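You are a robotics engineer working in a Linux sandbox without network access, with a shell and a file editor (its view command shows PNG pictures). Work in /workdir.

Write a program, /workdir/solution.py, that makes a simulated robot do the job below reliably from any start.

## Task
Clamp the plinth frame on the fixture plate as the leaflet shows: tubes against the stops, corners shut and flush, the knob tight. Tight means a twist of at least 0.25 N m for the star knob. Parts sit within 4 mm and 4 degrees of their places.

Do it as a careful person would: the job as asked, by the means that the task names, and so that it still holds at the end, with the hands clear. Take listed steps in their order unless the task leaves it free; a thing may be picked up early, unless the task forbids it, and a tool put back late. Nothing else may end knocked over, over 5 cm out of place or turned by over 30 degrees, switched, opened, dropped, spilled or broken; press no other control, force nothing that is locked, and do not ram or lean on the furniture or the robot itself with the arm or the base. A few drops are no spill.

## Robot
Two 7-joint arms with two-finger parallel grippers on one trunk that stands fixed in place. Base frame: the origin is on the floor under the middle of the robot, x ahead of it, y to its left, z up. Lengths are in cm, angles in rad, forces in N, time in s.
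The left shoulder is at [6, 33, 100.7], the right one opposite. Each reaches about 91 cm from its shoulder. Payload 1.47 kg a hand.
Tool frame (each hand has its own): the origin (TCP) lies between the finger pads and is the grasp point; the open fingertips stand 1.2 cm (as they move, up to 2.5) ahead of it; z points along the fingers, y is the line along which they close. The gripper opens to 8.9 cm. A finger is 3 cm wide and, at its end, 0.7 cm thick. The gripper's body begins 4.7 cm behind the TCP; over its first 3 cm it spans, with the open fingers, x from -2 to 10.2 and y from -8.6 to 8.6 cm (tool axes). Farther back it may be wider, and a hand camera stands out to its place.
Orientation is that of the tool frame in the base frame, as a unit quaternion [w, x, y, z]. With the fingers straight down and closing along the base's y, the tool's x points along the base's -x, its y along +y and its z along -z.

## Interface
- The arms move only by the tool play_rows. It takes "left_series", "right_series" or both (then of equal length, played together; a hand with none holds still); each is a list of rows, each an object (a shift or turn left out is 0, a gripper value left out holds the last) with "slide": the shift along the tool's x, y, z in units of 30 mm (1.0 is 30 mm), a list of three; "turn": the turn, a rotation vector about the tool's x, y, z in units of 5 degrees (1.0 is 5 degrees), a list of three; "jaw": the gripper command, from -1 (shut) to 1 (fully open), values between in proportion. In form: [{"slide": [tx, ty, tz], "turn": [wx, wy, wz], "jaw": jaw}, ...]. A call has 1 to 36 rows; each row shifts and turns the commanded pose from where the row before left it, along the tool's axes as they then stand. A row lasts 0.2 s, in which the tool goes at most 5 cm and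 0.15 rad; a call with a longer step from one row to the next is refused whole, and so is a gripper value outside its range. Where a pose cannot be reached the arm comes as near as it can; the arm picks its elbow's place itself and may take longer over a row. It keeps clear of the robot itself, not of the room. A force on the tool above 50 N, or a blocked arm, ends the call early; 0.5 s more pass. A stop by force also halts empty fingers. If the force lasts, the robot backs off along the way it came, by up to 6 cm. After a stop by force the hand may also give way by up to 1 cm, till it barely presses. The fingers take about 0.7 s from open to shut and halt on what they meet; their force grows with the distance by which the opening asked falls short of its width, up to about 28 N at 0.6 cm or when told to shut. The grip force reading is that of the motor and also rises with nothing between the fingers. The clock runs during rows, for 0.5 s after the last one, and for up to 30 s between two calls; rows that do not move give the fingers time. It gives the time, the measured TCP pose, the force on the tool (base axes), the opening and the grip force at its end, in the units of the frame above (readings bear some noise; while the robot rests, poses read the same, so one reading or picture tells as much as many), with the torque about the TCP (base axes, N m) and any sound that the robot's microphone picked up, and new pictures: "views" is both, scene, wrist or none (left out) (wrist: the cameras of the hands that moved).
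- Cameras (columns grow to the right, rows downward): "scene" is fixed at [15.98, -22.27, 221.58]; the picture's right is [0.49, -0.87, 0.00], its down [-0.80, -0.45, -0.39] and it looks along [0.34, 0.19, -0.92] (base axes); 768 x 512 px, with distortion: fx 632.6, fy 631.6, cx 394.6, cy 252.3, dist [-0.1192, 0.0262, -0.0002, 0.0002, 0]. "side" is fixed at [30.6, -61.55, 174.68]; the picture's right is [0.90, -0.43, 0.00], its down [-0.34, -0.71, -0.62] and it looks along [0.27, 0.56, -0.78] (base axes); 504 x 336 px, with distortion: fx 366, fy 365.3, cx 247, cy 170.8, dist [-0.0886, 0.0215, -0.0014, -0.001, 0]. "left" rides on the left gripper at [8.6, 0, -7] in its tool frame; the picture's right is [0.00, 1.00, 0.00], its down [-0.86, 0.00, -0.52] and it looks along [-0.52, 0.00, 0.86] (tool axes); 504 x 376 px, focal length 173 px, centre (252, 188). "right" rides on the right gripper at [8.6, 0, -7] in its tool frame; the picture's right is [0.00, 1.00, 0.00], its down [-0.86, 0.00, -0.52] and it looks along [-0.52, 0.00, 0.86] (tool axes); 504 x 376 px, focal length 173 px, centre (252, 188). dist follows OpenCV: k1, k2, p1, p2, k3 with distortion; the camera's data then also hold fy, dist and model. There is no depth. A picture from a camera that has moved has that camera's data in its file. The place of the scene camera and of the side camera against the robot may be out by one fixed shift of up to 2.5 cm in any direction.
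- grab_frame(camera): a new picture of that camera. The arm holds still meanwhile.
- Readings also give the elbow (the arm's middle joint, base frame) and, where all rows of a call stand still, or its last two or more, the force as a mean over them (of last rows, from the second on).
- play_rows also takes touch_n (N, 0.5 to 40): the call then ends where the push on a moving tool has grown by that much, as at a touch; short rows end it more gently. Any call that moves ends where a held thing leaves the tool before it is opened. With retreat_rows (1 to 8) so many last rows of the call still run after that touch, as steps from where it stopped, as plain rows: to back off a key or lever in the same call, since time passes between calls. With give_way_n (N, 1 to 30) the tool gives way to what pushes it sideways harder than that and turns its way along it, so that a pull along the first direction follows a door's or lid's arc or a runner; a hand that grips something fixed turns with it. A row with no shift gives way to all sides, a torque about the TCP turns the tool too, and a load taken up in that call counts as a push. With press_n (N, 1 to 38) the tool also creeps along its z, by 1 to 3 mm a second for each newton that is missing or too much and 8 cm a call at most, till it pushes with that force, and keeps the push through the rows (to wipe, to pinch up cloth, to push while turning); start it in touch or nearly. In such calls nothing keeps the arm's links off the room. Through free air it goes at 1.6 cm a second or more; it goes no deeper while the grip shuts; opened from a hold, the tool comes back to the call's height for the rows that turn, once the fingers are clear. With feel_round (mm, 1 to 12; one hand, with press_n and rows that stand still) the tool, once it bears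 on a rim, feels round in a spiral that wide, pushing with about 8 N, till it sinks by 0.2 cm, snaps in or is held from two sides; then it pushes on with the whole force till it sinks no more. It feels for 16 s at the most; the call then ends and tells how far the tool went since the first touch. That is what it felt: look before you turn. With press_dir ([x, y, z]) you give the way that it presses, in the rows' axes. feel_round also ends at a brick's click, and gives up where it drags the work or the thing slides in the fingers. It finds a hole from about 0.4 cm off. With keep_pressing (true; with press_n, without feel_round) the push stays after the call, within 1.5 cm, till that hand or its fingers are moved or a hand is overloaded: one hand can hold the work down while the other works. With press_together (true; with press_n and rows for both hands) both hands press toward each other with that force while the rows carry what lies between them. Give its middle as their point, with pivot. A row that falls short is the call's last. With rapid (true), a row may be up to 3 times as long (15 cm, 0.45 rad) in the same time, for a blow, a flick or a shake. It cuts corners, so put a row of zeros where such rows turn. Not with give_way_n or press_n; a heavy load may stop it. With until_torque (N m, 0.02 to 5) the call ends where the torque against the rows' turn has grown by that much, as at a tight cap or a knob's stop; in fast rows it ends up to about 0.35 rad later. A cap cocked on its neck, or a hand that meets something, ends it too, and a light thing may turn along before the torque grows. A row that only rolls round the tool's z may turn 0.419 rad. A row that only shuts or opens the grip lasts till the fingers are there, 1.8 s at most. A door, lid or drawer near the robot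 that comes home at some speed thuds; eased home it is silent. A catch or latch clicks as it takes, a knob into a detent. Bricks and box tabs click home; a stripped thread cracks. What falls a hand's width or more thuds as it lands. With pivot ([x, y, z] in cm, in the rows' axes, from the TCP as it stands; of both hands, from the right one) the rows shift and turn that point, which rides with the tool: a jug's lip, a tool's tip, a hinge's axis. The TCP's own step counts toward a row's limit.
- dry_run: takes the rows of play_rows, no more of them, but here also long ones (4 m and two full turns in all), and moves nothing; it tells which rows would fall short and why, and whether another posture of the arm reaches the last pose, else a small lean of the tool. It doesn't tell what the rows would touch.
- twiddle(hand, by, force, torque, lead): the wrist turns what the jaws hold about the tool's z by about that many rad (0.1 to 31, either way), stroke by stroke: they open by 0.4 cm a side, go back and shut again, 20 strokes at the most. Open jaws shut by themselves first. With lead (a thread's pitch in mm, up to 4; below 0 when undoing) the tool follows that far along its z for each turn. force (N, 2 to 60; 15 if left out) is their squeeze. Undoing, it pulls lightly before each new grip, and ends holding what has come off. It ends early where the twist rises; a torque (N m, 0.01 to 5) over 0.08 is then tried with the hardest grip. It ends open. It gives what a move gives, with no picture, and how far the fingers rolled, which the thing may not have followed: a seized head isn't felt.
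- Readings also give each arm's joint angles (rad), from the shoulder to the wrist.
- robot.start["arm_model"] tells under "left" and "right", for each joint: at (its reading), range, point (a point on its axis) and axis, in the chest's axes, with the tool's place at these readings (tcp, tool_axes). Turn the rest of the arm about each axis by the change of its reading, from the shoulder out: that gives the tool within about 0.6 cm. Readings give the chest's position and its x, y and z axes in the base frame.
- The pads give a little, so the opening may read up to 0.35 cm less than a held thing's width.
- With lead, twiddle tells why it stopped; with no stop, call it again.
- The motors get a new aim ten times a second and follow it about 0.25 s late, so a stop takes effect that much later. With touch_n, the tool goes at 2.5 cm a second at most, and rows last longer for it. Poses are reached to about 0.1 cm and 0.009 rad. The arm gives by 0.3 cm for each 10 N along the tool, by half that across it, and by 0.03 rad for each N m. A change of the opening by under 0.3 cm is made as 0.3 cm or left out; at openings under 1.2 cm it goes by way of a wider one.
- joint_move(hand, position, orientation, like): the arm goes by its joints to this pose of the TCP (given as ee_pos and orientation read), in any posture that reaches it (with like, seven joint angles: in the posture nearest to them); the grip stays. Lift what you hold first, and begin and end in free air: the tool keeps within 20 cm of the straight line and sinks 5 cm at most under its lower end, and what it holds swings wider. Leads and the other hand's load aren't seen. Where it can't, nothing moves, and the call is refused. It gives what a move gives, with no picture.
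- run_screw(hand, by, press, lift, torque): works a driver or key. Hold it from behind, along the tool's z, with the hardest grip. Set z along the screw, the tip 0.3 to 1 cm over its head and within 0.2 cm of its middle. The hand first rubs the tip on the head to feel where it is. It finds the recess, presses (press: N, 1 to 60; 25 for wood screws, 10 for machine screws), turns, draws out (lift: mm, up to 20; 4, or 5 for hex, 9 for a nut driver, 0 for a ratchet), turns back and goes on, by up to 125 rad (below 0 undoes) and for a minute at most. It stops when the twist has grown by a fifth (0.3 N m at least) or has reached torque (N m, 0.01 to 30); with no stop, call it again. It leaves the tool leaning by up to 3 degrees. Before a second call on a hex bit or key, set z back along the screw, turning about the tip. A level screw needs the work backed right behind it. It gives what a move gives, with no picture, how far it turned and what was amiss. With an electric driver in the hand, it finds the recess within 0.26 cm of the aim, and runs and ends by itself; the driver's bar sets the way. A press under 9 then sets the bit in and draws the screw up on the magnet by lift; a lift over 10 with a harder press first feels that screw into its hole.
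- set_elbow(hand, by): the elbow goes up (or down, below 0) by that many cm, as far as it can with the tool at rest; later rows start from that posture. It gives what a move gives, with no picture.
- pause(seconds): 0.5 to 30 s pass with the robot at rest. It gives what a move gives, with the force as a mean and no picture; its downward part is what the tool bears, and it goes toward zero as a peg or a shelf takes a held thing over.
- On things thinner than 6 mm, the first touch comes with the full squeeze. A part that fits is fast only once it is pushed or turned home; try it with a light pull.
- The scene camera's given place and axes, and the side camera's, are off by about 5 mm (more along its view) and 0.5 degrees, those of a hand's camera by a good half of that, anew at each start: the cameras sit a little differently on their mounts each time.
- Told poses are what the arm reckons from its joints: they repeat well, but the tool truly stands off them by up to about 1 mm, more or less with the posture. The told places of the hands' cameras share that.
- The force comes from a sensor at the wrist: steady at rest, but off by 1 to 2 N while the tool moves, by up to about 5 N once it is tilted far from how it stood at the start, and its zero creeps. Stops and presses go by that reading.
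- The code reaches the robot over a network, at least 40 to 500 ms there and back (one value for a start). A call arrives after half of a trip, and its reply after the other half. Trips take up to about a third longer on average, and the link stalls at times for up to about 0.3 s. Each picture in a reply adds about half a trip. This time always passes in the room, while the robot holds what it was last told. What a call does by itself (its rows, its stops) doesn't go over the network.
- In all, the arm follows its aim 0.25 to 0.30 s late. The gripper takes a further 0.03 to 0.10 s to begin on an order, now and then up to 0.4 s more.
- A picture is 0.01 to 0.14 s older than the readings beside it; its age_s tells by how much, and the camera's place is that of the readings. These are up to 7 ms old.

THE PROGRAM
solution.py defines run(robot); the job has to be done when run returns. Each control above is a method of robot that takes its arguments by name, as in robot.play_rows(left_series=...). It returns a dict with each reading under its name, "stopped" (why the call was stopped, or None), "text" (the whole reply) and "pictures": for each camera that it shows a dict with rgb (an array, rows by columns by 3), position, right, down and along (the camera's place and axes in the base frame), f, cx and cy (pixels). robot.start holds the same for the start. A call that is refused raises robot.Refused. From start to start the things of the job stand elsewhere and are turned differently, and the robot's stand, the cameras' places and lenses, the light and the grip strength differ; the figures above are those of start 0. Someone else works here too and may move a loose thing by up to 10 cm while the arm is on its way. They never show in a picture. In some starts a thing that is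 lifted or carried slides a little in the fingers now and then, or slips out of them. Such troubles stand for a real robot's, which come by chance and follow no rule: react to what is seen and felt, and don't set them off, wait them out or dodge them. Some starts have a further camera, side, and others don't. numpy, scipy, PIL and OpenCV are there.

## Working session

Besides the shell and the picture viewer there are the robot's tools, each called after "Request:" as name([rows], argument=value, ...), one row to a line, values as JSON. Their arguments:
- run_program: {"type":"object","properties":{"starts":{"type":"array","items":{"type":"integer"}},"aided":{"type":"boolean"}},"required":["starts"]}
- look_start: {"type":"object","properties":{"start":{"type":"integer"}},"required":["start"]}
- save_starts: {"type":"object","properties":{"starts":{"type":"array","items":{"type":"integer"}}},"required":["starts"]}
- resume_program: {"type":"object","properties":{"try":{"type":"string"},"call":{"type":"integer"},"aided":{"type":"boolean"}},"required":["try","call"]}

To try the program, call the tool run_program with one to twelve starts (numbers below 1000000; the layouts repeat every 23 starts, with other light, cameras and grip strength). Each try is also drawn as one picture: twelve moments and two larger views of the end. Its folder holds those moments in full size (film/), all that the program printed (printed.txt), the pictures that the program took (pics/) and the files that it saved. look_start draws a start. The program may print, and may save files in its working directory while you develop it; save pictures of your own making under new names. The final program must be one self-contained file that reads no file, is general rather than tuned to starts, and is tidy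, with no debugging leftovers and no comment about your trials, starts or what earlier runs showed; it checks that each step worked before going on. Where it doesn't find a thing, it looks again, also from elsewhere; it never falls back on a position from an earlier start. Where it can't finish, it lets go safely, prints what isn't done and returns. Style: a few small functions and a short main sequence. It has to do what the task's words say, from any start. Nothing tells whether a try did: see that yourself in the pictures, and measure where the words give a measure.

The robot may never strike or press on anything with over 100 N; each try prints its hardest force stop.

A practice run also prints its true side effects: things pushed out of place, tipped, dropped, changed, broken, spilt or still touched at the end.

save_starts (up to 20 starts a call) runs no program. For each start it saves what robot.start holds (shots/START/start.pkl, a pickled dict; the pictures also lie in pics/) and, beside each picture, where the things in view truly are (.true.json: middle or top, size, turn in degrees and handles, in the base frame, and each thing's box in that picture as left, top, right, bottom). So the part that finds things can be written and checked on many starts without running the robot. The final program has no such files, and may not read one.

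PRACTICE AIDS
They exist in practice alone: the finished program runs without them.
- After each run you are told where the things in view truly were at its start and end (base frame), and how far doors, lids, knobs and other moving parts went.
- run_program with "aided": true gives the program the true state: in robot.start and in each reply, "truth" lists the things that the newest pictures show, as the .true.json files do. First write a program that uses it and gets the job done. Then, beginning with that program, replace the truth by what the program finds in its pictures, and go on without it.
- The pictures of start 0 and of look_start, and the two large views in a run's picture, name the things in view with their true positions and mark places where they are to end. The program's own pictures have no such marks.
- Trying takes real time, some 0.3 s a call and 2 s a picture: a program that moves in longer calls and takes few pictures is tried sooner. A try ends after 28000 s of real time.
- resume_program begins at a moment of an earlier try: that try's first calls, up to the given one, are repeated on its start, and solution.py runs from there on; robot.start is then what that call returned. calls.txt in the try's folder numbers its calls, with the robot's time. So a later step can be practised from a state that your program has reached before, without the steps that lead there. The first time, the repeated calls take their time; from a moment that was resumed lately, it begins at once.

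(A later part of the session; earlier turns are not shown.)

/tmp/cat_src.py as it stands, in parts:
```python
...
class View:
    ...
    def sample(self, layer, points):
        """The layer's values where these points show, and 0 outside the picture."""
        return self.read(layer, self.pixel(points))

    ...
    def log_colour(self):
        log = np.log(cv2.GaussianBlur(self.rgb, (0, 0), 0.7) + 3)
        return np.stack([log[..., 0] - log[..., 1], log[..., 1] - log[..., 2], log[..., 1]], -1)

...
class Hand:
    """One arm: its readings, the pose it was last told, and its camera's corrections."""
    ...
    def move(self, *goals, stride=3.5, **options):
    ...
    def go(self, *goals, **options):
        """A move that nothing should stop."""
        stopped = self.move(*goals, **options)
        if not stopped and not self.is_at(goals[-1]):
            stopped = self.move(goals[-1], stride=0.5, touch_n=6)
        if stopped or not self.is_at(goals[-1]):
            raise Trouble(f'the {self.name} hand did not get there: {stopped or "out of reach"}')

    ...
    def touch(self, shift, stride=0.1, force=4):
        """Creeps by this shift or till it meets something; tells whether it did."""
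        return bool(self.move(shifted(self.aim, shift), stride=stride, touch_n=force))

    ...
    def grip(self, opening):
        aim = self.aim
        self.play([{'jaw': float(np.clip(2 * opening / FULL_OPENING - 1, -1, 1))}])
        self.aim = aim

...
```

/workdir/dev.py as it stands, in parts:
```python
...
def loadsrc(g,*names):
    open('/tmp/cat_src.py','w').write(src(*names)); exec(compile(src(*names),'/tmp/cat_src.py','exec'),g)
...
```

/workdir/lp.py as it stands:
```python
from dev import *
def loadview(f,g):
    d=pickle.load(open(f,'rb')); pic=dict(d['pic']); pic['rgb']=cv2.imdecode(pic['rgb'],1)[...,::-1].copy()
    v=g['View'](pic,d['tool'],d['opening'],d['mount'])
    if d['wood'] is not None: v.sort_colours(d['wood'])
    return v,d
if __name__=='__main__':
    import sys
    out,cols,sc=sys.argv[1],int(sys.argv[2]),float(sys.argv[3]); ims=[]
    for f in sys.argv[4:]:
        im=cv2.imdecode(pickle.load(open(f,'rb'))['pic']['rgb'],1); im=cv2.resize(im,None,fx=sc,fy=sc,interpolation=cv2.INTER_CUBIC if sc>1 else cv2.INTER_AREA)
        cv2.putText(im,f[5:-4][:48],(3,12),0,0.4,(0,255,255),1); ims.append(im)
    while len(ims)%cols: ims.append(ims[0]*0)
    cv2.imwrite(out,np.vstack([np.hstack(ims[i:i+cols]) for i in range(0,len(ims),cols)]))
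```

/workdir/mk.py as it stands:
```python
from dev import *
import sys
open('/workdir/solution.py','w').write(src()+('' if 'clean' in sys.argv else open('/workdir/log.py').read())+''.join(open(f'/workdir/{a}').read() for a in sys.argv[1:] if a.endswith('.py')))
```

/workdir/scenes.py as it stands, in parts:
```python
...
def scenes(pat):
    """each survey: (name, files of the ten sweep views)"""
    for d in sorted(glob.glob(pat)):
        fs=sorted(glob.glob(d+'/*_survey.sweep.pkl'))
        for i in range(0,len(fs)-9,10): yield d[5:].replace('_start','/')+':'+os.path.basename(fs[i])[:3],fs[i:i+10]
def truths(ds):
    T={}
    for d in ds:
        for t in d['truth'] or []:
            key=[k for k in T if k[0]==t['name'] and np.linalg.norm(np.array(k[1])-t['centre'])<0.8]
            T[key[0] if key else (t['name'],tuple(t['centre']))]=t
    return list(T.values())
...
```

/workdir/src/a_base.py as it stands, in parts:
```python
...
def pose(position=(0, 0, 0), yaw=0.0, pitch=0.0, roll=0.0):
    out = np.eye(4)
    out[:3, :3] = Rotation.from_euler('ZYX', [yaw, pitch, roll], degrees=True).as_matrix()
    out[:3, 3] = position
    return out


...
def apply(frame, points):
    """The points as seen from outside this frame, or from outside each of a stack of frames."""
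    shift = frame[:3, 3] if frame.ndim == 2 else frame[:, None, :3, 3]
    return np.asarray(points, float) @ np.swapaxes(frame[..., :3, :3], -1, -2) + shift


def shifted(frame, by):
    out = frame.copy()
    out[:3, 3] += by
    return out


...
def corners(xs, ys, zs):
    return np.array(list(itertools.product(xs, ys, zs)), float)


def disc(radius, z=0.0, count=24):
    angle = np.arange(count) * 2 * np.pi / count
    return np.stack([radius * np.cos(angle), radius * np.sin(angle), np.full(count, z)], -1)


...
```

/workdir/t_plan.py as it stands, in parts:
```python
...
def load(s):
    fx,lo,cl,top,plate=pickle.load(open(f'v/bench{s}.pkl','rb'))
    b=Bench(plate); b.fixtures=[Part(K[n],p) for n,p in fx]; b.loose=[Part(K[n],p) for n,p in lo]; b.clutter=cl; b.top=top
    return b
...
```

Request:
resume_program(try="016_start28", call=188, aided=true)

```text
start 28: the program ran to its end; ended at 401 s after 15 calls; force stops 1, the hardest at 50 N; side effects: jig short is still touched; picture: runs/020_start28/film.png
truly, at the start (base frame, cm): locating stop middle [69.2, -20.7, 76.9], turned -90.0 degrees; locating stop middle [69.1, -11.4, 76.5], turned -22.0 degrees; locating stop middle [69.2, -26.3, 76.9], turned -90.0 degrees; locating stop middle [82.8, -32.2, 76.5], turned 129.0 degrees; long tube middle [62.8, 24.0, 75.0], turned 6.0 degrees; short tube middle [48.5, 38.6, 75.0], turned -16.0 degrees; short tube middle [90.6, 36.5, 75.0], turned 38.0 degrees; long tube middle [64.4, 31.1, 75.0], turned 4.0 degrees; clamp bar middle [55.1, -25.9, 74.6], turned 25.0 degrees; star knob middle [45.4, -13.8, 75.3], turned 20.0 degrees; push cap middle [55.5, 47.5, 74.8], turned -90.0 degrees; ball handle middle [61.5, 47.0, 76.5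], turned -90.0 degrees
truly, at the end (base frame, cm): locating stop middle [69.0, 13.5, 78.5], turned -77.0 degrees; locating stop middle [64.0, -6.5, 78.5], turned -82.0 degrees; locating stop middle [69.0, -1.5, 78.5], turned -59.0 degrees; locating stop middle [64.0, 18.5, 78.5], turned 169.0 degrees; long tube middle [62.8, 24.0, 75.0], turned 6.0 degrees; short tube middle [61.6, 16.3, 79.0], turned -1.0 degrees; short tube middle [90.6, 36.5, 75.0], turned 38.0 degrees; long tube middle [66.7, 6.0, 79.0], turned -90.0 degrees; clamp bar middle [55.1, -25.9, 74.6], turned 25.0 degrees; star knob middle [45.4, -13.8, 75.3], turned 20.0 degrees; leaflet middle [85.7, 5.4, 87.3], turned -89.0 degrees; ball handle middle [61.5, 47.0, 76.5], turned -90.0 degrees; angle stop middle [68.5, 46.0, 76.5], turned -90.0 degrees; push cap middle [55.5, 47.5, 74.8], turned -90.0 degrees; short stop rack middle [71.0, 46.0, 75.0], turned -90.0 degrees; square stop rack middle [72.0, -23.6, 75.2], turned -90.0 degrees
[59.99 15.85 80.96] [0.  0.2 0.3] [-0.02, -0.01, -0.01] ): the force on the tool changed  [([69.0, 13.5, 78.5], 0), ([64.0, -6.5, 78.5], 0), ([69.0, -1.5, 78.5], 0), ([64.0, 18.5, 78.5], 0), ([61.6, 15.9, 79.0], 0), ([66.8, 6.0, 79.0], 0), ([85.7, 5.4, 87.3], 0)]
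[60.   15.99 80.96] [-0.7 -0.6 -0.1] [0.03, -0.03, -0.02]  [([69.0, 13.5, 78.5], 0), ([64.0, -6.5, 78.5], 0), ([69.0, -1.5, 78.5], 0), ([64.0, 18.5, 78.5], 0), ([61.6, 16.0, 79.0], 0), ([66.8, 6.0, 79.0], 0), ([85.7, 5.4, 87.3], 0)]
[60.   15.99 80.96] [-0.8 -1.  -0.3] [0.06, -0.01, -0.04]  [([69.0, 13.5, 78.5], 0), ([64.0, -6.5, 78.5], 0), ([69.0, -1.5, 78.5], 0), ([64.0, 18.5, 78.5], 0), ([61.6, 16.0, 79.0], 0), ([66.8, 6.0, 79.0], 0), ([85.7, 5.4, 87.3], 0)]
[60.   16.14 80.93] [-1.9 -0.8  0. ] [0.06, -0.07, -0.03]  [([69.0, 13.5, 78.5], 0), ([64.0, -6.5, 78.5], 0), ([69.0, -1.5, 78.5], 0), ([64.0, 18.5, 78.5], 0), ([61.6, 16.1, 79.0], 0), ([66.7, 6.0, 79.0], 0), ([85.7, 5.4, 87.3], 0)]
[59.98 16.23 80.95] [-0.3 -0.3 -0.4] [0.01, -0.04, -0.02]  [([69.0, 13.5, 78.5], 0), ([64.0, -6.5, 78.5], 0), ([69.0, -1.5, 78.5], 0), ([64.0, 18.5, 78.5], 0), ([61.6, 16.2, 79.0], 0), ([66.7, 6.0, 79.0], 0), ([85.7, 5.4, 87.3], 0)]
[59.93 16.28 80.95] [-0.1 -1.1 -0.7] [0.0, -0.05, -0.06]  [([69.0, 13.5, 78.5], 0), ([64.0, -6.5, 78.5], 0), ([69.0, -1.5, 78.5], 0), ([64.0, 18.5, 78.5], 0), ([61.6, 16.3, 79.0], 0), ([66.7, 6.0, 79.0], 0), ([85.7, 5.4, 87.3], 0)]
[59.96 16.29 80.97] [-0.4 -2.7 -0.4] [-0.02, -0.02, -0.11]  [([69.0, 13.5, 78.5], 0), ([64.0, -6.5, 78.5], 0), ([69.0, -1.5, 78.5], 0), ([64.0, 18.5, 78.5], 0), ([61.6, 16.3, 79.0], 0), ([66.7, 6.0, 79.0], 0), ([85.7, 5.4, 87.3], 0)]
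[59.96 16.31 80.97] [ 0.4 -3.9 -0.5] [-0.06, -0.02, -0.17]  [([69.0, 13.5, 78.5], 0), ([64.0, -6.5, 78.5], 0), ([69.0, -1.5, 78.5], 0), ([64.0, 18.5, 78.5], 0), ([61.6, 16.3, 79.0], 0), ([66.7, 6.0, 79.0], 0), ([85.7, 5.4, 87.3], 0)]
```

```bash
cd /workdir && cat > t_hist.py <<'E'
from lp import *
import sys,os
for d in sys.argv[1:]:
    last=None
    for f in sorted(glob.glob(d+'/*.pkl')):
        T=pickle.load(open(f,'rb'))['truth'] or []
        if 'inspect' not in f and 'sweep' not in f: continue
        s=sorted((t['name'][:2],tuple(t['centre']),t['yaw'] if 'tube' in t['name'] else t['tilt']) for t in T if t['centre'][2]>77.6 and t['name'] in('long tube','short tube','locating stop'))
        if 'inspect' in f or (len(s)>=4 and last and set(s)-last):
            new=set(s)-(last or set()); last=(last or set())|set(s)
            if new and any(n[0]!='lo' or abs(n[2])>2 for n in new): print(d[5:],os.path.basename(f)[:16],*sorted(new))
E
python3 t_hist.py runs/015_start0 runs/015_start14 runs/015_start17 | cut -c1-260
```

```text
015_start0 058_l_fit.inspec ('lo', (66.8, 5.7, 79.0), -90.0)
015_start0 059_l_fit.inspec ('lo', (66.8, 6.0, 79.0), -90.0)
015_start0 063_l_fit.inspec ('lo', (66.5, 6.0, 79.0), -92.0) ('sh', (61.7, 16.3, 79.0), 180.0)
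015_start0 065_l_fit.inspec ('lo', (66.3, 6.0, 79.0), -93.0)
015_start0 081_l_fit.inspec ('lo', (66.4, 6.0, 79.0), -92.0) ('sh', (61.6, 16.3, 79.0), 179.0) ('sh', (62.0, -4.3, 80.2), -180.0)
015_start14 049_l_fit.inspec ('lo', (66.8, 6.1, 79.0), -90.0)
015_start14 050_l_fit.inspec ('lo', (66.8, 5.9, 79.0), -90.0)
015_start14 054_l_fit.inspec ('lo', (66.7, 5.9, 79.0), -91.0) ('sh', (61.7, 16.3, 79.0), -1.0)
015_start14 055_l_survey.swe ('lo', (64.1, 18.9, 80.0), 12) ('lo', (66.0, 5.9, 79.0), -93.0)
015_start14 068_l_fit.inspec ('lo', (65.4, 5.9, 79.0), -100.0) ('sh', (61.9, 16.6, 79.0), 0.0)
015_start14 069_l_fit.inspec ('lo', (64.1, 18.9, 80.0), 13)
015_start14 070_l_fit.inspec ('lo', (65.3, 5.9, 79.0), -100.0) ('sh', (62.0, 16.6, 79.0), 0.0)
015_start14 097_l_survey.swe ('lo', (65.3, 5.9, 79.0), -101.0)
015_start17 034_l_fit.inspec ('lo', (66.8, 5.8, 79.0), -90.0)
015_start17 035_l_fit.inspec ('lo', (66.8, 5.9, 79.0), -90.0)
015_start17 051_l_fit.inspec ('lo', (66.3, 5.9, 79.0), -93.0) ('sh', (61.7, 16.3, 79.0), 0.0)
015_start17 053_l_fit.inspec ('lo', (66.3, 5.9, 79.0), -94.0)
```

```bash
cd /workdir && cat > ex9.py <<'E'

def run(robot):
    h=Hand(robot,'left'); rng=np.random.default_rng(1); base=h.aim
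    def odd():
        r=robot.grab_frame(camera='scene')
        return [(t['centre'],t['tilt']) for t in r['truth'] if t['name']=='locating stop' and (abs(t['centre'][2]-78.5)>0.15 or t['tilt']>3)]
    h.go(shifted(h.aim,(0,-0.35,0))); h.grip(0); log=[]
    for k in range(60):
        h.touch(np.array((0,0.6,0)),0.05,3); log.append(round(h.pose[1,3],2))
        if h.opening<1.9 or 'limit' in (h.reply['stopped'] or '') or k%10==9:
            o=odd()
            if o: print('push',k,o); return
        h.move(shifted(base,(rng.uniform(-0.2,0.2),-0.3,rng.uniform(0.0,0.2))))
    print('pushes fine',min(log),max(log))
    for k in range(12):
        h.touch(np.array((0,0.6,0)),0.05,2); h.grip(3.2); dy=(0.05,0.1,0.2)[k%3]
        h.move(shifted(h.aim,(0,dy,0))); y=h.pose[1,3]; h.grip(0); s=h.reply['stopped']; f=h.force
        h.move(shifted(base,(0,-0.3,0.05)))
        o=odd(); print(dy,round(y,2),f[1],bool(s),bool(h.reply['stopped']),o,end='; ')
        if o: return
E
python3 mk.py clean ex9.py
```

```text
(no output)
```

Request:
resume_program(try="016_start28", call=186, aided=true)

```text
start 28: the program ran to its end; ended at 611 s after 140 calls; force stops 0; side effects: jig short is still touched; picture: runs/021_start28/film.png
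truly, at the start (base frame, cm): locating stop middle [69.2, -20.7, 76.9], turned -90.0 degrees; locating stop middle [69.1, -11.4, 76.5], turned -22.0 degrees; locating stop middle [69.2, -26.3, 76.9], turned -90.0 degrees; locating stop middle [82.8, -32.2, 76.5], turned 129.0 degrees; long tube middle [62.8, 24.0, 75.0], turned 6.0 degrees; short tube middle [48.5, 38.6, 75.0], turned -16.0 degrees; short tube middle [90.6, 36.5, 75.0], turned 38.0 degrees; long tube middle [64.4, 31.1, 75.0], turned 4.0 degrees; clamp bar middle [55.1, -25.9, 74.6], turned 25.0 degrees; star knob middle [45.4, -13.8, 75.3], turned 20.0 degrees; push cap middle [55.5, 47.5, 74.8], turned -90.0 degrees; ball handle middle [61.5, 47.0, 76.5], turned -90.0 degrees
truly, at the end (base frame, cm): locating stop middle [69.0, 13.5, 78.5], turned -76.0 degrees; locating stop middle [64.0, -6.5, 78.5], turned -82.0 degrees; locating stop middle [69.0, -1.5, 78.5], turned -59.0 degrees; locating stop middle [63.8, 18.7, 79.9], turned 119.0 degrees; long tube middle [62.8, 24.0, 75.0], turned 6.0 degrees; short tube middle [61.3, 16.1, 79.0], turned 0.0 degrees; short tube middle [90.6, 36.5, 75.0], turned 38.0 degrees; long tube middle [66.8, 6.0, 79.0], turned -90.0 degrees; clamp bar middle [55.1, -25.9, 74.6], turned 25.0 degrees; star knob middle [45.4, -13.8, 75.3], turned 20.0 degrees; leaflet middle [85.7, 5.4, 87.3], turned -89.0 degrees; ball handle middle [61.5, 47.0, 76.5], turned -90.0 degrees; angle stop middle [68.5, 46.0, 76.5], turned -90.0 degrees; push cap middle [55.5, 47.5, 74.8], turned -90.0 degrees; short stop rack middle [71.0, 46.0, 75.0], turned -90.0 degrees; square stop rack middle [72.0, -23.6, 75.2], turned -90.0 degrees
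pushes fine 16.16 16.29
0.05 16.2 -0.6 False False []; 0.1 16.39 -0.7 False False [([63.8, 18.7, 79.9], 9)];
```

```bash
cd /workdir; python3 lp.py v/m.png 3 1 runs/016_start24/052* runs/016_start27/037* runs/016_start23/052* runs/016_start26/037* runs/016_start27/064* runs/016_start25/070*
```

```text
(no output)
```

View /workdir/v/m.png

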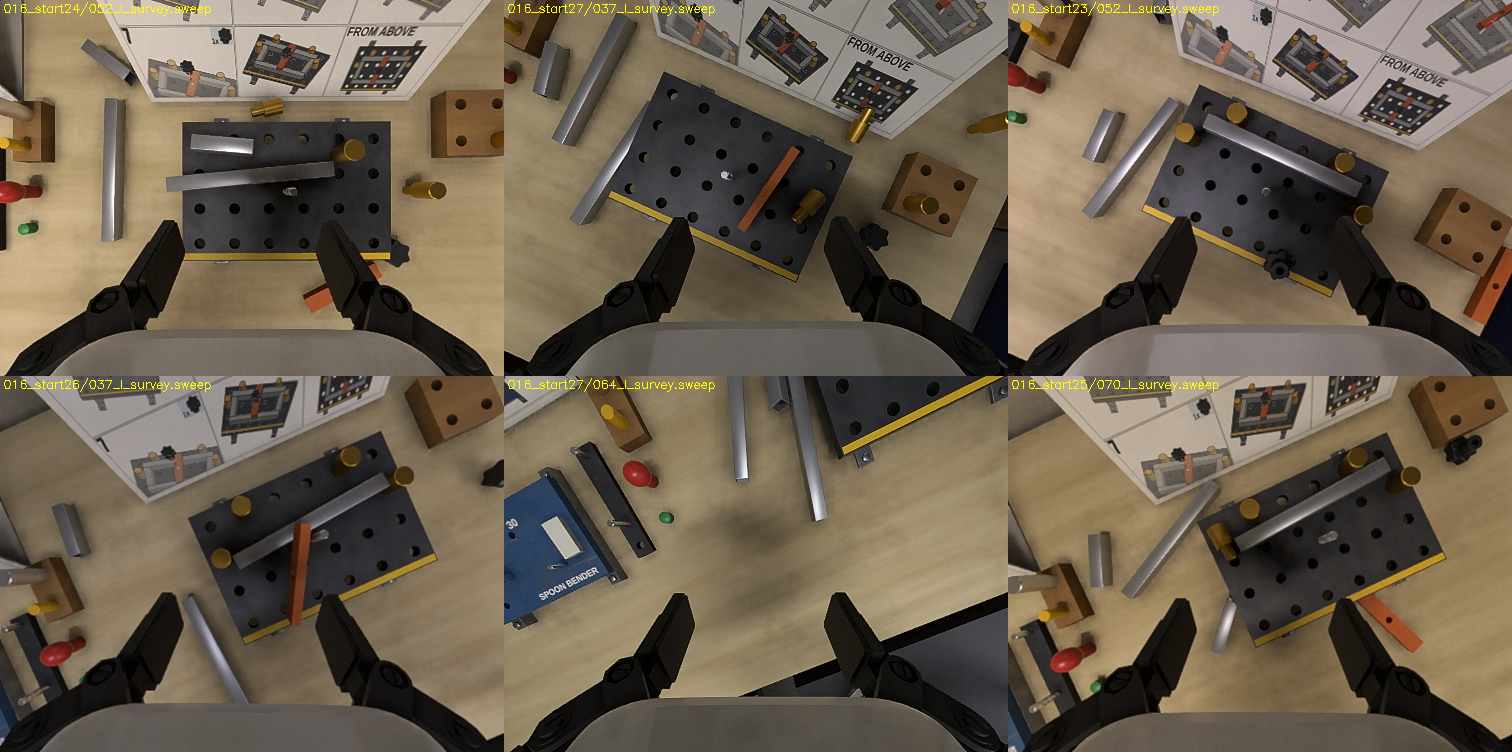

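```bash
cd /workdir && cat > t_col.py <<'E'
from scenes import *
loadsrc(globals())
import collections; R=collections.defaultdict(list)
for n,fs in list(scenes('runs/01[56]_*'))[::3]:
    VD=[loadview(f,globals()) for f in fs]; T=truths([d for _,d in VD])
    for v,d in VD:
        L=v.log_colour()-d['wood']
        for t in T:
            if t['name'] in('long tube','short tube','star knob') and t['tilt']%180<3 or (t['name'].endswith('tube') and t['tilt']%90<3):
                c=np.array(t['centre']); 
                pts=apply(pose(c,t['yaw']),[(x,0,1) for x in np.linspace(-.4,.4,7)*t['size'][0]]) if 'tube' in t['name'] else c+disc(1.2,0.6,7)
                if v.sample(v.clear,pts).min()>.9 and np.linalg.norm(c-v.place)<40 and (c[2]>78 or abs(c[1]-6)>20): R[t['name'][-4:]].append(np.median(v.sample(L,pts),0))
        pts=apply(d['plate'],corners((-5,0,5),(-10,-5,5,10),[0])); ok=v.sample(v.clear,pts)>.9
        if ok.sum()>8: R['plate']+=list(v.sample(L,pts[ok]))
for k,r in R.items(): print(k,len(r),'light',np.percentile(np.array(r)[:,2],[2,10,25,50,75,90,98]),'yellow',np.percentile(np.array(r)[:,1],[2,50,98]),'red',np.percentile(np.array(r)[:,0],[2,50,98]))
E
export OMP_NUM_THREADS=1 OPENBLAS_NUM_THREADS=1; python3 t_col.py; python3 - <<'E'
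import sys; sys.path.insert(0,'/workdir')
from scenes import *
for n,fs in scenes('/workdir/runs/016_start2[67]'):
    if n.endswith('034'): print([t for t in truths([pickle.load(open(f,'rb')) for f in fs]) if t['tilt']>50])
E
```

```text
tube 151 light [-0.56 -0.46 -0.34 -0.22 -0.08  0.06  0.16] yellow [-0.3  -0.28 -0.25] red [-0.12 -0.1  -0.08]
plate 691 light [-1.75 -1.34 -1.11 -0.9  -0.57 -0.26  0.19] yellow [-0.33 -0.29  0.35] red [-0.14 -0.11  0.47]
knob 30 light [-2.05 -1.42 -1.28 -1.16 -0.98 -0.58 -0.25] yellow [-0.3  -0.28 -0.19] red [-0.11 -0.1  -0.05]
[{'name': 'clamp bar', 'centre': [58.1, 10.5, 80.4], 'size': [2.5, 12.8, 1.2], 'yaw': 5.0, 'tilt': 96, 'foot_top_z': [78.0, 82.8]}, {'name': 'star knob', 'centre': [58.3, -25.7, 75.9], 'size': [4.2, 3.8, 2.7], 'yaw': 145.0, 'tilt': 90, 'foot_top_z': [73.1, 78.6]}]
[{'name': 'locating stop', 'centre': [77.0, -3.7, 76.4], 'size': [2.5, 2.5, 5.0], 'yaw': -167.0, 'tilt': 123, 'foot_top_z': [73.9, 78.9]}, {'name': 'locating stop', 'centre': [62.1, -0.5, 79.2], 'size': [2.5, 2.5, 5.0], 'yaw': 73.0, 'tilt': 91, 'foot_top_z': [77.5, 81.0]}, {'name': 'clamp bar', 'centre': [62.1, 5.4, 79.2], 'size': [2.5, 12.8, 1.2], 'yaw': -141.0, 'tilt': 90, 'foot_top_z': [78.0, 80.5]}]
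```

```bash
cd /workdir; ls; wc -l src/*; cat src/a_base.py src/a_parts.py
```

```text
cal.py
col.py
dev.py
dims.py
drops.py
ex1.py
ex2.py
ex3.py
ex4.py
ex5.py
ex6.py
ex7.py
ex8.py
ex9.py
geo.py
kin.py
lib0.py
log.py
lp.py
ls_truth.py
mk.py
mont.py
ov.py
pics
runs
scenes.py
sh.py
shots
solution.py
src
src_v1
start0
t_cal.py
t_col.py
t_dbg.py
t_empty.py
t_find.py
t_hist.py
t_inhand.py
t_plan.py
t_plate.py
t_plate2.py
t_stock.py
tr.py
v
  114 src/a_base.py
   59 src/a_parts.py
   99 src/b_view.py
  109 src/c_search.py
  115 src/d_find.py
  123 src/e_bench.py
  142 src/f_hand.py
  242 src/g_plan.py
  354 src/h_job.py
 1357 total
"""Clamps the plinth frame on the fixture plate, in the order that the leaflet shows.

Lengths are in cm and angles in degrees. A pose is a 4 x 4 matrix in the base frame. The
plate's frame has its origin at the foot of the stud, with x away from the yellow stripe.
"""
import collections
import contextlib
import functools
import itertools
from dataclasses import dataclass

import cv2
import numpy as np
from scipy import ndimage
from scipy.optimize import least_squares
from scipy.spatial import ConvexHull
from scipy.spatial.transform import Rotation

BENCH = 74.0
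PLATE_TOP = 78.0
STUD_HEIGHT = 4.3
HOLES = np.array([(x, y, 0) for x in np.arange(-7.5, 8, 5) for y in np.arange(-12.5, 13, 5)])
HOLE_RADIUS = 0.78
UP = np.array([0.0, 0.0, 1.0])


class Trouble(Exception):
    """A step went wrong; the message tells how."""


# ---------------------------------------------------------------- geometry

def pose(position=(0, 0, 0), yaw=0.0, pitch=0.0, roll=0.0):
    out = np.eye(4)
    out[:3, :3] = Rotation.from_euler('ZYX', [yaw, pitch, roll], degrees=True).as_matrix()
    out[:3, 3] = position
    return out


def tool_pose(position, heading=0.0, tilt=0.0, roll=0.0):
    """Fingers down with the camera toward `heading`; `tilt` swings the fingers that way."""
    return pose(position, heading, -tilt, 180 + roll)


def inv(frame):
    return np.linalg.inv(frame)


def apply(frame, points):
    """The points as seen from outside this frame, or from outside each of a stack of frames."""
    shift = frame[:3, 3] if frame.ndim == 2 else frame[:, None, :3, 3]
    return np.asarray(points, float) @ np.swapaxes(frame[..., :3, :3], -1, -2) + shift


def shifted(frame, by):
    out = frame.copy()
    out[:3, 3] += by
    return out


def yaw_of(frame):
    return np.degrees(np.arctan2(frame[1, 0], frame[0, 0]))


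def wrap(angle, period=360.0):
    return (angle + period / 2) % period - period / 2


def apart(a, b):
    """The level distance between two poses."""
    return np.linalg.norm(a[:2, 3] - b[:2, 3])


def corners(xs, ys, zs):
    return np.array(list(itertools.product(xs, ys, zs)), float)


def disc(radius, z=0.0, count=24):
    angle = np.arange(count) * 2 * np.pi / count
    return np.stack([radius * np.cos(angle), radius * np.sin(angle), np.full(count, z)], -1)


def cylinder(radius, z0, z1):
    return np.vstack([disc(radius, z0), disc(radius, z1)])


# ---------------------------------------------------------------- the hand's shape

CAMERA = np.array([8.6, 0.0, -7.0])
CAMERA_TILT = 31.0
FULL_OPENING = 8.9


def fingertip(opening):
    """How far the fingertips stand ahead of the TCP."""
    return np.interp(opening, [0, 2.5, 4, 6, 8.9], [2.47, 2.53, 2.45, 2.14, 1.27])


def finger_elbow(opening):
    """Where the fingers' links stand out farthest, as y and z in the tool frame."""
    openings = [0, 2.5, 6, 8.9]
    return np.interp(opening, openings, [5.4, 6.5, 7.8, 8.6]), np.interp(opening, openings, [-4, -4.3, -5, -6])


def finger_shape(opening):
    """The fingers and their links, as convex pieces in the tool frame."""
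    half, tip = opening / 2, fingertip(opening)
    elbow_y, elbow_z = finger_elbow(opening)
    pad = np.vstack([corners((-1.6, 1.6), (half, half + 0.75), (tip,)),
                     corners((-1.6, 1.6), (half, half + 1.3), (tip - 4.2,))])
    link = np.vstack([corners((-1.6, 1.6), (half, half + 2.0), (tip - 4.2,)),
                      corners((-1.0, 1.0), (elbow_y,), (elbow_z,)),
                      corners((-1.6, 1.6), (0.5,), (-4.9,))])
    return [piece * (1, side, 1) for piece in (pad, link) for side in (1, -1)]


# ---------------------------------------------------------------- the things on the bench

@dataclass(frozen=True, eq=False)
class Kind:
    """A shape, with its origin at the middle of its foot and its length along x."""
    name: str
    count: int
    colour: str
    pieces: list      # convex point sets
    top: np.ndarray   # the outline of its top face
    period: float     # turning it by this much changes nothing

    @property
    def height(self):
        return self.top[:, 2].max()


@dataclass(eq=False)
class Part:
    kind: Kind
    pose: np.ndarray
    score: float = 1.0

    @property
    def pieces(self):
        return [apply(self.pose, piece) for piece in self.kind.pieces]

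    @property
    def upright(self):
        return self.pose[2, 2] > 0.9


def block(name, count, colour, length, width, height):
    box = corners((-length / 2, length / 2), (-width / 2, width / 2), (0, height))
    return Kind(name, count, colour, [box], box[[1, 3, 7, 5]], 180)


def star(z):
    rim = disc(1.0, count=36)
    return rim * (1.825 + 0.275 * np.cos(np.arange(36) * np.pi / 3))[:, None] + z * UP


LONG = block('long tube', 2, 'grey', 22.4, 2, 2)
SHORT = block('short tube', 2, 'grey', 8.3, 2, 2)
BAR = block('clamp bar', 1, 'orange', 12.8, 2.5, 1.2)
STOP = Kind('locating stop', 4, 'brass', [cylinder(1.25, 2, 5), cylinder(0.8, 0, 2)],
            disc(1.25, 5), 15)
KNOB = Kind('star knob', 1, 'grey', [np.vstack([star(1.3), star(2.7)]), cylinder(1, 0, 1.3)],
            star(2.7), 60)
RACK = block('rack', 1, 'brown', 10, 10, 2.4)
PLATE = Kind('plate', 1, 'grey', [corners((-10, 10), (-15, 15), (-4, 0)),
                                  cylinder(0.5, 0, STUD_HEIGHT)], disc(0.5, STUD_HEIGHT), 360)
BOARD = np.array([(0, -21, 0.4), (0, 21, 0.4), (13.4, 21, 26.5), (13.4, -21, 26.5)])
LEAFLET = Kind('leaflet', 2, 'grey', [np.vstack([BOARD, corners((0, 19.3), (-21, 21), (0,))])],
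               BOARD, 360)
RACK_FLOOR = 0.4
LYING = pose((-2.5, 0, 1.25), pitch=90)
```

```bash
cd /workdir; cat src/b_view.py src/c_search.py src/d_find.py
```

```text
# ---------------------------------------------------------------- pictures

class View:
    """A picture from a hand's camera. `mount` corrects the camera's told place and axes."""

    def __init__(self, picture, tool, opening, mount):
        self.rgb = picture['rgb'].astype(np.float32)
        self.shades = cv2.GaussianBlur(np.sqrt(self.rgb), (0, 0), 0.6)
        self.focal = picture['f']
        self.centre = np.array([picture['cx'], picture['cy']]) - 0.5
        self.told_place = np.array(picture['position'], float)
        self.told_axes = np.array([picture['right'], picture['down'], picture['along']]).T
        self.tool, self.opening = tool, opening
        self.set_mount(mount)
        self.clear = self.clear_of_hand()
        self.plate = np.zeros_like(self.clear)

    def set_mount(self, mount):
        self.place = self.told_place + self.told_axes @ mount[:3]
        self.axes = self.told_axes @ Rotation.from_rotvec(mount[3:]).as_matrix()

    def pixel(self, points):
        local = (points - self.place) @ self.axes
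        return local[..., :2] / np.maximum(local[..., 2:], 0.05) * self.focal + self.centre

    def on_level(self, pixels, z):
        flat = (pixels - self.centre) / self.focal
        rays = np.concatenate([flat, np.ones_like(flat[..., :1])], -1) @ self.axes.T
        return self.place + rays * (z - self.place[2]) / np.minimum(rays[..., 2:], -1e-3)

    def outline(self, points):
        hull = cv2.convexHull(self.pixel(points).astype(np.float32))
        return hull[:, 0].astype(float)

    def mask(self, pieces, grow=0):
        """The pixels that these convex pieces cover."""
        out = np.zeros(self.rgb.shape[:2], np.uint8)
        for piece in pieces:
            hull = np.clip(self.outline(piece), -4000, 4000)
            cv2.fillConvexPoly(out, np.round(hull * 16).astype(np.int32), 1, shift=4)
        if grow:
            out = cv2.dilate(out, np.ones((2 * grow + 1, 2 * grow + 1), np.uint8))
        return out > 0

    def clear_of_hand(self):
        palm = corners((-2, 3.2), (-5.2, 5.2), (-4.7, -8.0))
        pieces = [apply(self.tool, piece) for piece in finger_shape(self.opening) + [palm]]
        return np.pad(~self.mask(pieces, grow=6)[4:-4, 4:-4], 4)

    def read(self, layer, pixels):
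        grid = pixels.reshape(-1, *pixels.shape[-2:]).astype(np.float32)
        values = cv2.remap(np.asarray(layer, np.float32), grid, None, cv2.INTER_LINEAR)
        return values.reshape(pixels.shape[:-1] + layer.shape[2:])

    def sample(self, layer, points):
        """The layer's values where these points show, and 0 outside the picture."""
        return self.read(layer, self.pixel(points))

    def shows(self, points):
        """1 for the points that neither the hand, a leaflet nor the plate hides, else 0."""
        low = points[..., 2].max() < PLATE_TOP - 0.1
        return self.sample(self.clear & ~self.plate if low else self.clear, points)

    def log_colour(self):
        log = np.log(cv2.GaussianBlur(self.rgb, (0, 0), 0.7) + 3)
        return np.stack([log[..., 0] - log[..., 1], log[..., 1] - log[..., 2], log[..., 1]], -1)

    def sort_colours(self, wood):
        """Rates each pixel for each material, against the colour of the bench's wood."""
        red, yellow, light = np.moveaxis(self.log_colour() - wood, -1, 0)
        grey = ramp(yellow, -0.08, -0.2) * ramp(red, 0.1, 0.03)
        glare = ramp(light, 0.35, 0.55)
        brass = ramp(yellow - 1.6 * red, 0.02, 0.14) * ramp(yellow + light, -1.0, -0.6)
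        self.layers = {
            'wood': ramp(abs(red), 0.1, 0.06) * ramp(abs(yellow), 0.16, 0.1),
            'grey': grey,
            'steel': grey * ramp(light, -0.85, -0.55),
            'dark': grey * ramp(light, -0.1, -0.5),
            'brass': np.maximum(brass, glare),
            'orange': ramp(red - 0.2 * yellow, 0.2, 0.34),
            'brown': (ramp(red, 0.08, 0.13) * ramp(red, 0.33, 0.27)
                      * ramp(yellow - 1.6 * red, 0.1, 0.02)),
        }


def ramp(values, low, high):
    return np.clip((values - low) / (high - low), 0, 1)


def wood_colour(views):
    """The commonest warm colour in these views."""
    pixels = np.vstack([view.log_colour()[view.clear][::7] for view in views])
    pixels = pixels[pixels[:, 2] > np.median(pixels[:, 2])]
    colour = np.median(pixels[pixels[:, 1] > np.percentile(pixels[:, 1], 50)], axis=0)
    for _ in range(3):
        colour = np.median(pixels[np.all(abs(pixels - colour)[:, :2] < 0.08, axis=1)], axis=0)
    return colour


# ---------------------------------------------------------------- searching the bench

CELL = 0.25
MAP_CORNER = np.array([24.0, -50.0])
MAP = np.stack(np.meshgrid(np.arange(24, 102, CELL), np.arange(-50, 84, CELL), indexing='ij'), -1)


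def cell_of(points):
    cells = np.round((points[..., :2] - MAP_CORNER) / CELL).astype(int)
    return tuple(np.clip(cells[..., k], 0, MAP.shape[k] - 1) for k in range(2))


def map_at(z):
    return np.dstack([MAP, np.full(MAP.shape[:2], z)])


def evidence(views, colour, z):
    """For each cell at this level: 1 where the views show the colour, -1 where not, 0 unseen."""
    total, weight, points = 0.0, 0.02, map_at(z)
    for view in views:
        value = view.sample(view.layers[colour], points)
        say = view.shows(points) * (2 - value) * (20 / np.linalg.norm(points - view.place, axis=-1)) ** 2
        total, weight = total + say * (2 * value - 1), weight + say
    return (total / weight).astype(np.float32)


def patch(xs, ys):
    """Points that fill a rectangle."""
    return corners(np.arange(xs[0], xs[1] + 1e-6, 0.15), np.arange(ys[0], ys[1] + 1e-6, 0.15), [0])


def match(maps, pattern, yaws):
    """Slides weighted patches over their maps; gives the best score and its yaw for each cell."""
    scores = np.zeros((len(yaws), *MAP.shape[:2]), np.float32)
    for key, patches in pattern.items():
        points = np.vstack([points for points, _ in patches])
        weights = np.concatenate([np.full(len(p), weight / len(p)) for p, weight in patches])
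        for score, yaw in zip(scores, yaws):
            cells = np.round(apply(pose(yaw=yaw), points)[:, :2] / CELL).astype(int)
            reach = abs(cells).max(axis=0)
            kernel = np.zeros(2 * reach + 1, np.float32)
            np.add.at(kernel, tuple((cells + reach).T), weights)
            score += cv2.filter2D(maps[key], -1, kernel, borderType=cv2.BORDER_CONSTANT)
    return scores.max(axis=0), np.asarray(yaws)[scores.argmax(axis=0)]


def find_plate(views):
    """The plate's rough pose: a dark rectangle with a yellow stripe along one long side."""
    sides = np.vstack([patch((-10, 10), (15.3, 16.5)), patch((-10, 10), (-16.5, -15.3))])
    pattern = {'dark': [(patch((-8.6, 9.7), (-14.7, 14.7)), 0.4), (sides, -0.3)],
               'brass': [(patch((-9.7, -9.1), (-14.7, 14.7)), 0.3)]}
    maps = {colour: evidence(views, colour, PLATE_TOP) for colour in pattern}
    score, yaw = match(maps, pattern, np.arange(-60, 61, 2))
    best = np.unravel_index(np.argmax(score), score.shape)
    return pose((*MAP[best], PLATE_TOP), yaw[best]) if score[best] > 0.5 else None


def hole_pixels(view, plate, parts=()):
    """Where the holes that no part hides show in this view: their places on the plate and their pixels."""
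    clear = view.clear & ~view.mask([piece for part in parts for piece in part.pieces], grow=1)
    step, span = 0.05, np.arange(-40, 41)
    window = np.stack(np.meshgrid(span, span, [0], indexing='ij'), -1)[:, :, 0] * step
    ring = np.exp(-((np.linalg.norm(window, axis=-1) - HOLE_RADIUS) / 0.1) ** 2)[20:-20, 20:-20]
    places, pixels = [], []
    for hole in HOLES:
        points = apply(plate, hole + window)
        if view.sample(clear, points[22:-22, 22:-22]).min() < 0.99:
            continue
        shades = ndimage.gaussian_filter(view.sample(view.rgb, points), (2, 2, 0))
        slope = np.linalg.norm(np.gradient(shades, axis=(0, 1)), axis=(0, -1))
        answer = cv2.matchTemplate(np.sqrt(slope), ring.astype(np.float32), cv2.TM_CCOEFF_NORMED)
        if answer.max() > 0.5:
            peak = np.array(ndimage.center_of_mass(np.maximum(answer - 0.9 * answer.max(), 0)))
            places.append(hole)
            pixels.append(view.pixel(apply(plate, hole + (*(peak - 20) * step, 0))))
    return np.reshape(places, (-1, 3)), np.reshape(pixels, (-1, 2))


def calibrate(views, plate):
    """Fits the plate's pose and the camera's mount to the plate's holes."""
    def misfit(x, holes):
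        gaps = []
        for view, (places, pixels) in zip(views, holes):
            view.set_mount(x[4:])
            gaps.append((view.on_level(pixels, x[2]) - apply(pose(x[:3], x[3]), places)).ravel())
        return np.r_[np.concatenate(gaps), x[2] - PLATE_TOP, x[4:7] / 10, x[7:] * 5]

    x = np.r_[plate[:3, 3], yaw_of(plate), np.zeros(6)]
    for _ in range(3):
        holes = [hole_pixels(view, pose(x[:3], x[3])) for view in views]
        fit = least_squares(misfit, x, args=(holes,), loss='soft_l1', f_scale=0.04)
        x = fit.x
        misfit(x, holes)
    return pose(x[:3], x[3]), x[4:], np.percentile(abs(fit.fun), 80)


def register(view, plate, parts):
    """The plate's pose as this one view has it, which takes out the arm's own error."""
    places, pixels = hole_pixels(view, plate, parts)
    guess = np.r_[plate[:3, 3], yaw_of(plate)]

    def misfit(x):
        gaps = view.on_level(pixels, x[2]) - apply(pose(x[:3], x[3]), places)
        return np.r_[gaps.ravel(), (x - guess) * (0.1, 0.1, 0.3, 0.05)]

    x = least_squares(misfit, guess, loss='cauchy', f_scale=0.04).x if len(places) > 2 else guess
    return pose(x[:3], x[3])


# ---------------------------------------------------------------- finding the parts

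def along(outline, count):
    """The same number of points on each side of an outline, and the way that side runs."""
    sides = np.roll(outline, -1, axis=0) - outline
    shares = (np.arange(count) + 0.5) / count
    points = outline[:, None] + sides[:, None] * shares[:, None]
    return points.reshape(-1, 3), np.repeat(sides, count, axis=0)


def edges_of(view, part):
    """Points on the part's edges, in its own frame, and their normals in the picture."""
    outlines = [part.kind.top] if part.upright else []
    if part.kind is STOP:
        for piece in STOP.pieces[:1 if part.upright else 2]:
            pixels = view.pixel(apply(part.pose, piece)).astype(np.float32)
            outlines.append(piece[cv2.convexHull(pixels, returnPoints=False)[:, 0]])
    points, runs = map(np.vstack, zip(*[along(line, max(2, 64 // len(line))) for line in outlines]))
    runs = view.pixel(apply(part.pose, points + runs / 50)) - view.pixel(apply(part.pose, points))
    normals = runs[:, ::-1] * (1, -1) / (np.linalg.norm(runs, axis=1, keepdims=True) + 1e-9)
    return points, normals


def contrasts(view, part, poses, gap):
    """The contrast across each edge point at each of these poses, and which points show."""
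    points, normals = edges_of(view, part)
    shown = view.shows(apply(part.pose, points))
    pixels = view.pixel(apply(poses, points))
    steps = view.read(view.shades, pixels + gap * normals) - view.read(view.shades, pixels - gap * normals)
    return np.linalg.norm(steps, axis=-1), shown


def nudges(span, turn):
    """A grid of small level moves."""
    moves = corners(*[np.linspace(-1, 1, 7)] * 2, np.linspace(-1, 1, 7) if turn else [0])
    return np.array([pose((x * span, y * span, 0), yaw * turn) for x, y, yaw in moves])


def refine(views, part, span=0.6):
    """Shifts and turns the part till its edges lie on those of the pictures, and scores it."""
    lever = np.linalg.norm(np.vstack(part.kind.pieces)[:, :2], axis=1).max()
    while span > 0.03:
        turn = 0 if part.kind is STOP and part.upright else np.degrees(span / lever)
        turn *= 2 if part.kind is KNOB else 1
        middle = pose(apply(part.pose, UP * part.kind.height / 2))
        poses = middle @ nudges(span, turn) @ inv(middle) @ part.pose
        total = np.zeros(len(poses))
        for view in views:
            scale = view.focal / np.linalg.norm(view.place - middle[:3, 3])
            contrast, shown = contrasts(view, part, poses, max(1.0, span * scale / 3))
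            total += np.sqrt(contrast) @ shown * scale
        part = Part(part.kind, poses[np.argmax(total)] if total.any() else part.pose)
        span /= 2
    return Part(part.kind, part.pose, likeness(views, part))


def likeness(views, part):
    """From 0 to 1: how well the pictures bear out the part's colour and edges."""
    if part.kind is STOP:
        inside = np.vstack([disc(0.7, z, 8) for z in ((2.6, 3.5, 4.6) if part.upright else (1, 3, 4.3))])
    else:
        middle, rim = part.kind.top.mean(axis=0), along(part.kind.top, 48 // len(part.kind.top))[0]
        inside = np.vstack([middle + (rim - middle) * share for share in (0.4, 0.75)])
    inside = apply(part.pose, inside)
    colour, edge = np.zeros(2), np.zeros(2)
    for view in views:
        weight = (20 / np.linalg.norm(view.place - part.pose[:3, 3])) ** 2
        shown = view.shows(inside)
        colour += weight * np.array([view.sample(view.layers[part.kind.colour], inside) @ shown, shown.sum()]) / len(shown)
        contrast, shown = contrasts(view, part, part.pose[None], 1.5)
        edge += weight * np.array([ramp(contrast[0], 0.25, 0.75) @ shown, shown.sum()]) / len(shown)
    return colour[0] / (colour[1] + 0.02) * edge[0] / (edge[1] + 0.02)


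def ring(inner, outer):
    points = patch((-outer, outer), (-outer, outer))
    radius = np.linalg.norm(points, axis=1)
    return points[(radius >= inner) & (radius <= outer)]


def pattern_of(kind, lying):
    """Levels over the floor, each with weighted patches where the colour is or is not."""
    if lying:
        return {1.25: [(patch((-0.3, 2.3), (-1, 1)), 0.3), (patch((-2.2, -0.6), (-0.5, 0.5)), 0.2),
                       (ring(3.1, 3.8), -0.1), (patch((-2.4, -0.8), (1.1, 1.6)), -0.1),
                       (patch((-2.4, -0.8), (-1.6, -1.1)), -0.1)],
                4.5: [(patch((-2, 2), (-0.5, 0.5)), -0.2)]}
    if kind is STOP:
        return {z: [(ring(0, 1.05), 0.3), (ring(1.6, 2.2), -0.2)] for z in (2.9, 4.8)}
    if kind is KNOB:
        return {2.4: [(ring(0, 1.6), 0.5), (ring(2.4, 3.0), -0.5)]}
    if kind is LEAFLET:
        return {0.5: [(patch((0.3, 3), (-20.7, 20.7)), 0.3), (patch((-2.5, -0.5), (-21, 21)), -0.3)]
                + [(patch((0.3, 4), (18.5, 20.7)) * (1, side, 1), 0.1) for side in (1, -1)]
                + [(patch((0, 10), (21.4, 23)) * (1, side, 1), -0.1) for side in (1, -1)]}
    x, y, z = kind.top.max(axis=0)
    flanks = [patch((-x, x), (y + 0.3, y + 0.9)), patch((x + 0.3, x + 1.2), (-y, y))]
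    tips = patch((x - 1.5, x - 0.2), (0.2 - y, y - 0.2))
    return {z: [(patch((0.2 - x, x - 0.2), (0.2 - y, y - 0.2)), 0.4), (tips, 0.1), (-tips, 0.1)]
            + [(flank * side, -0.1) for flank in flanks for side in (1, -1)]}


def candidates(views, kind, floor, where, lying=False):
    """Rough poses at which the pictures suggest a thing of this kind."""
    pattern = pattern_of(kind, lying)
    maps = {z: evidence(views, kind.colour, floor + z) for z in pattern}
    yaws = (np.arange(0, 360, 10) if lying else [0] if kind in (STOP, KNOB)
            else np.arange(-20, 21, 2) if kind is LEAFLET else np.arange(0, 180, 3))
    score, yaw = match(maps, pattern, yaws)
    peaks = np.argwhere((score == ndimage.maximum_filter(score, 11)) & (score > 0.3) & where)
    for cell in sorted(map(tuple, peaks), key=lambda cell: -score[cell])[:kind.count + 3]:
        frame = pose((*MAP[cell], floor), yaw[cell])
        yield Part(kind, frame @ LYING if lying else frame, score[cell])
```

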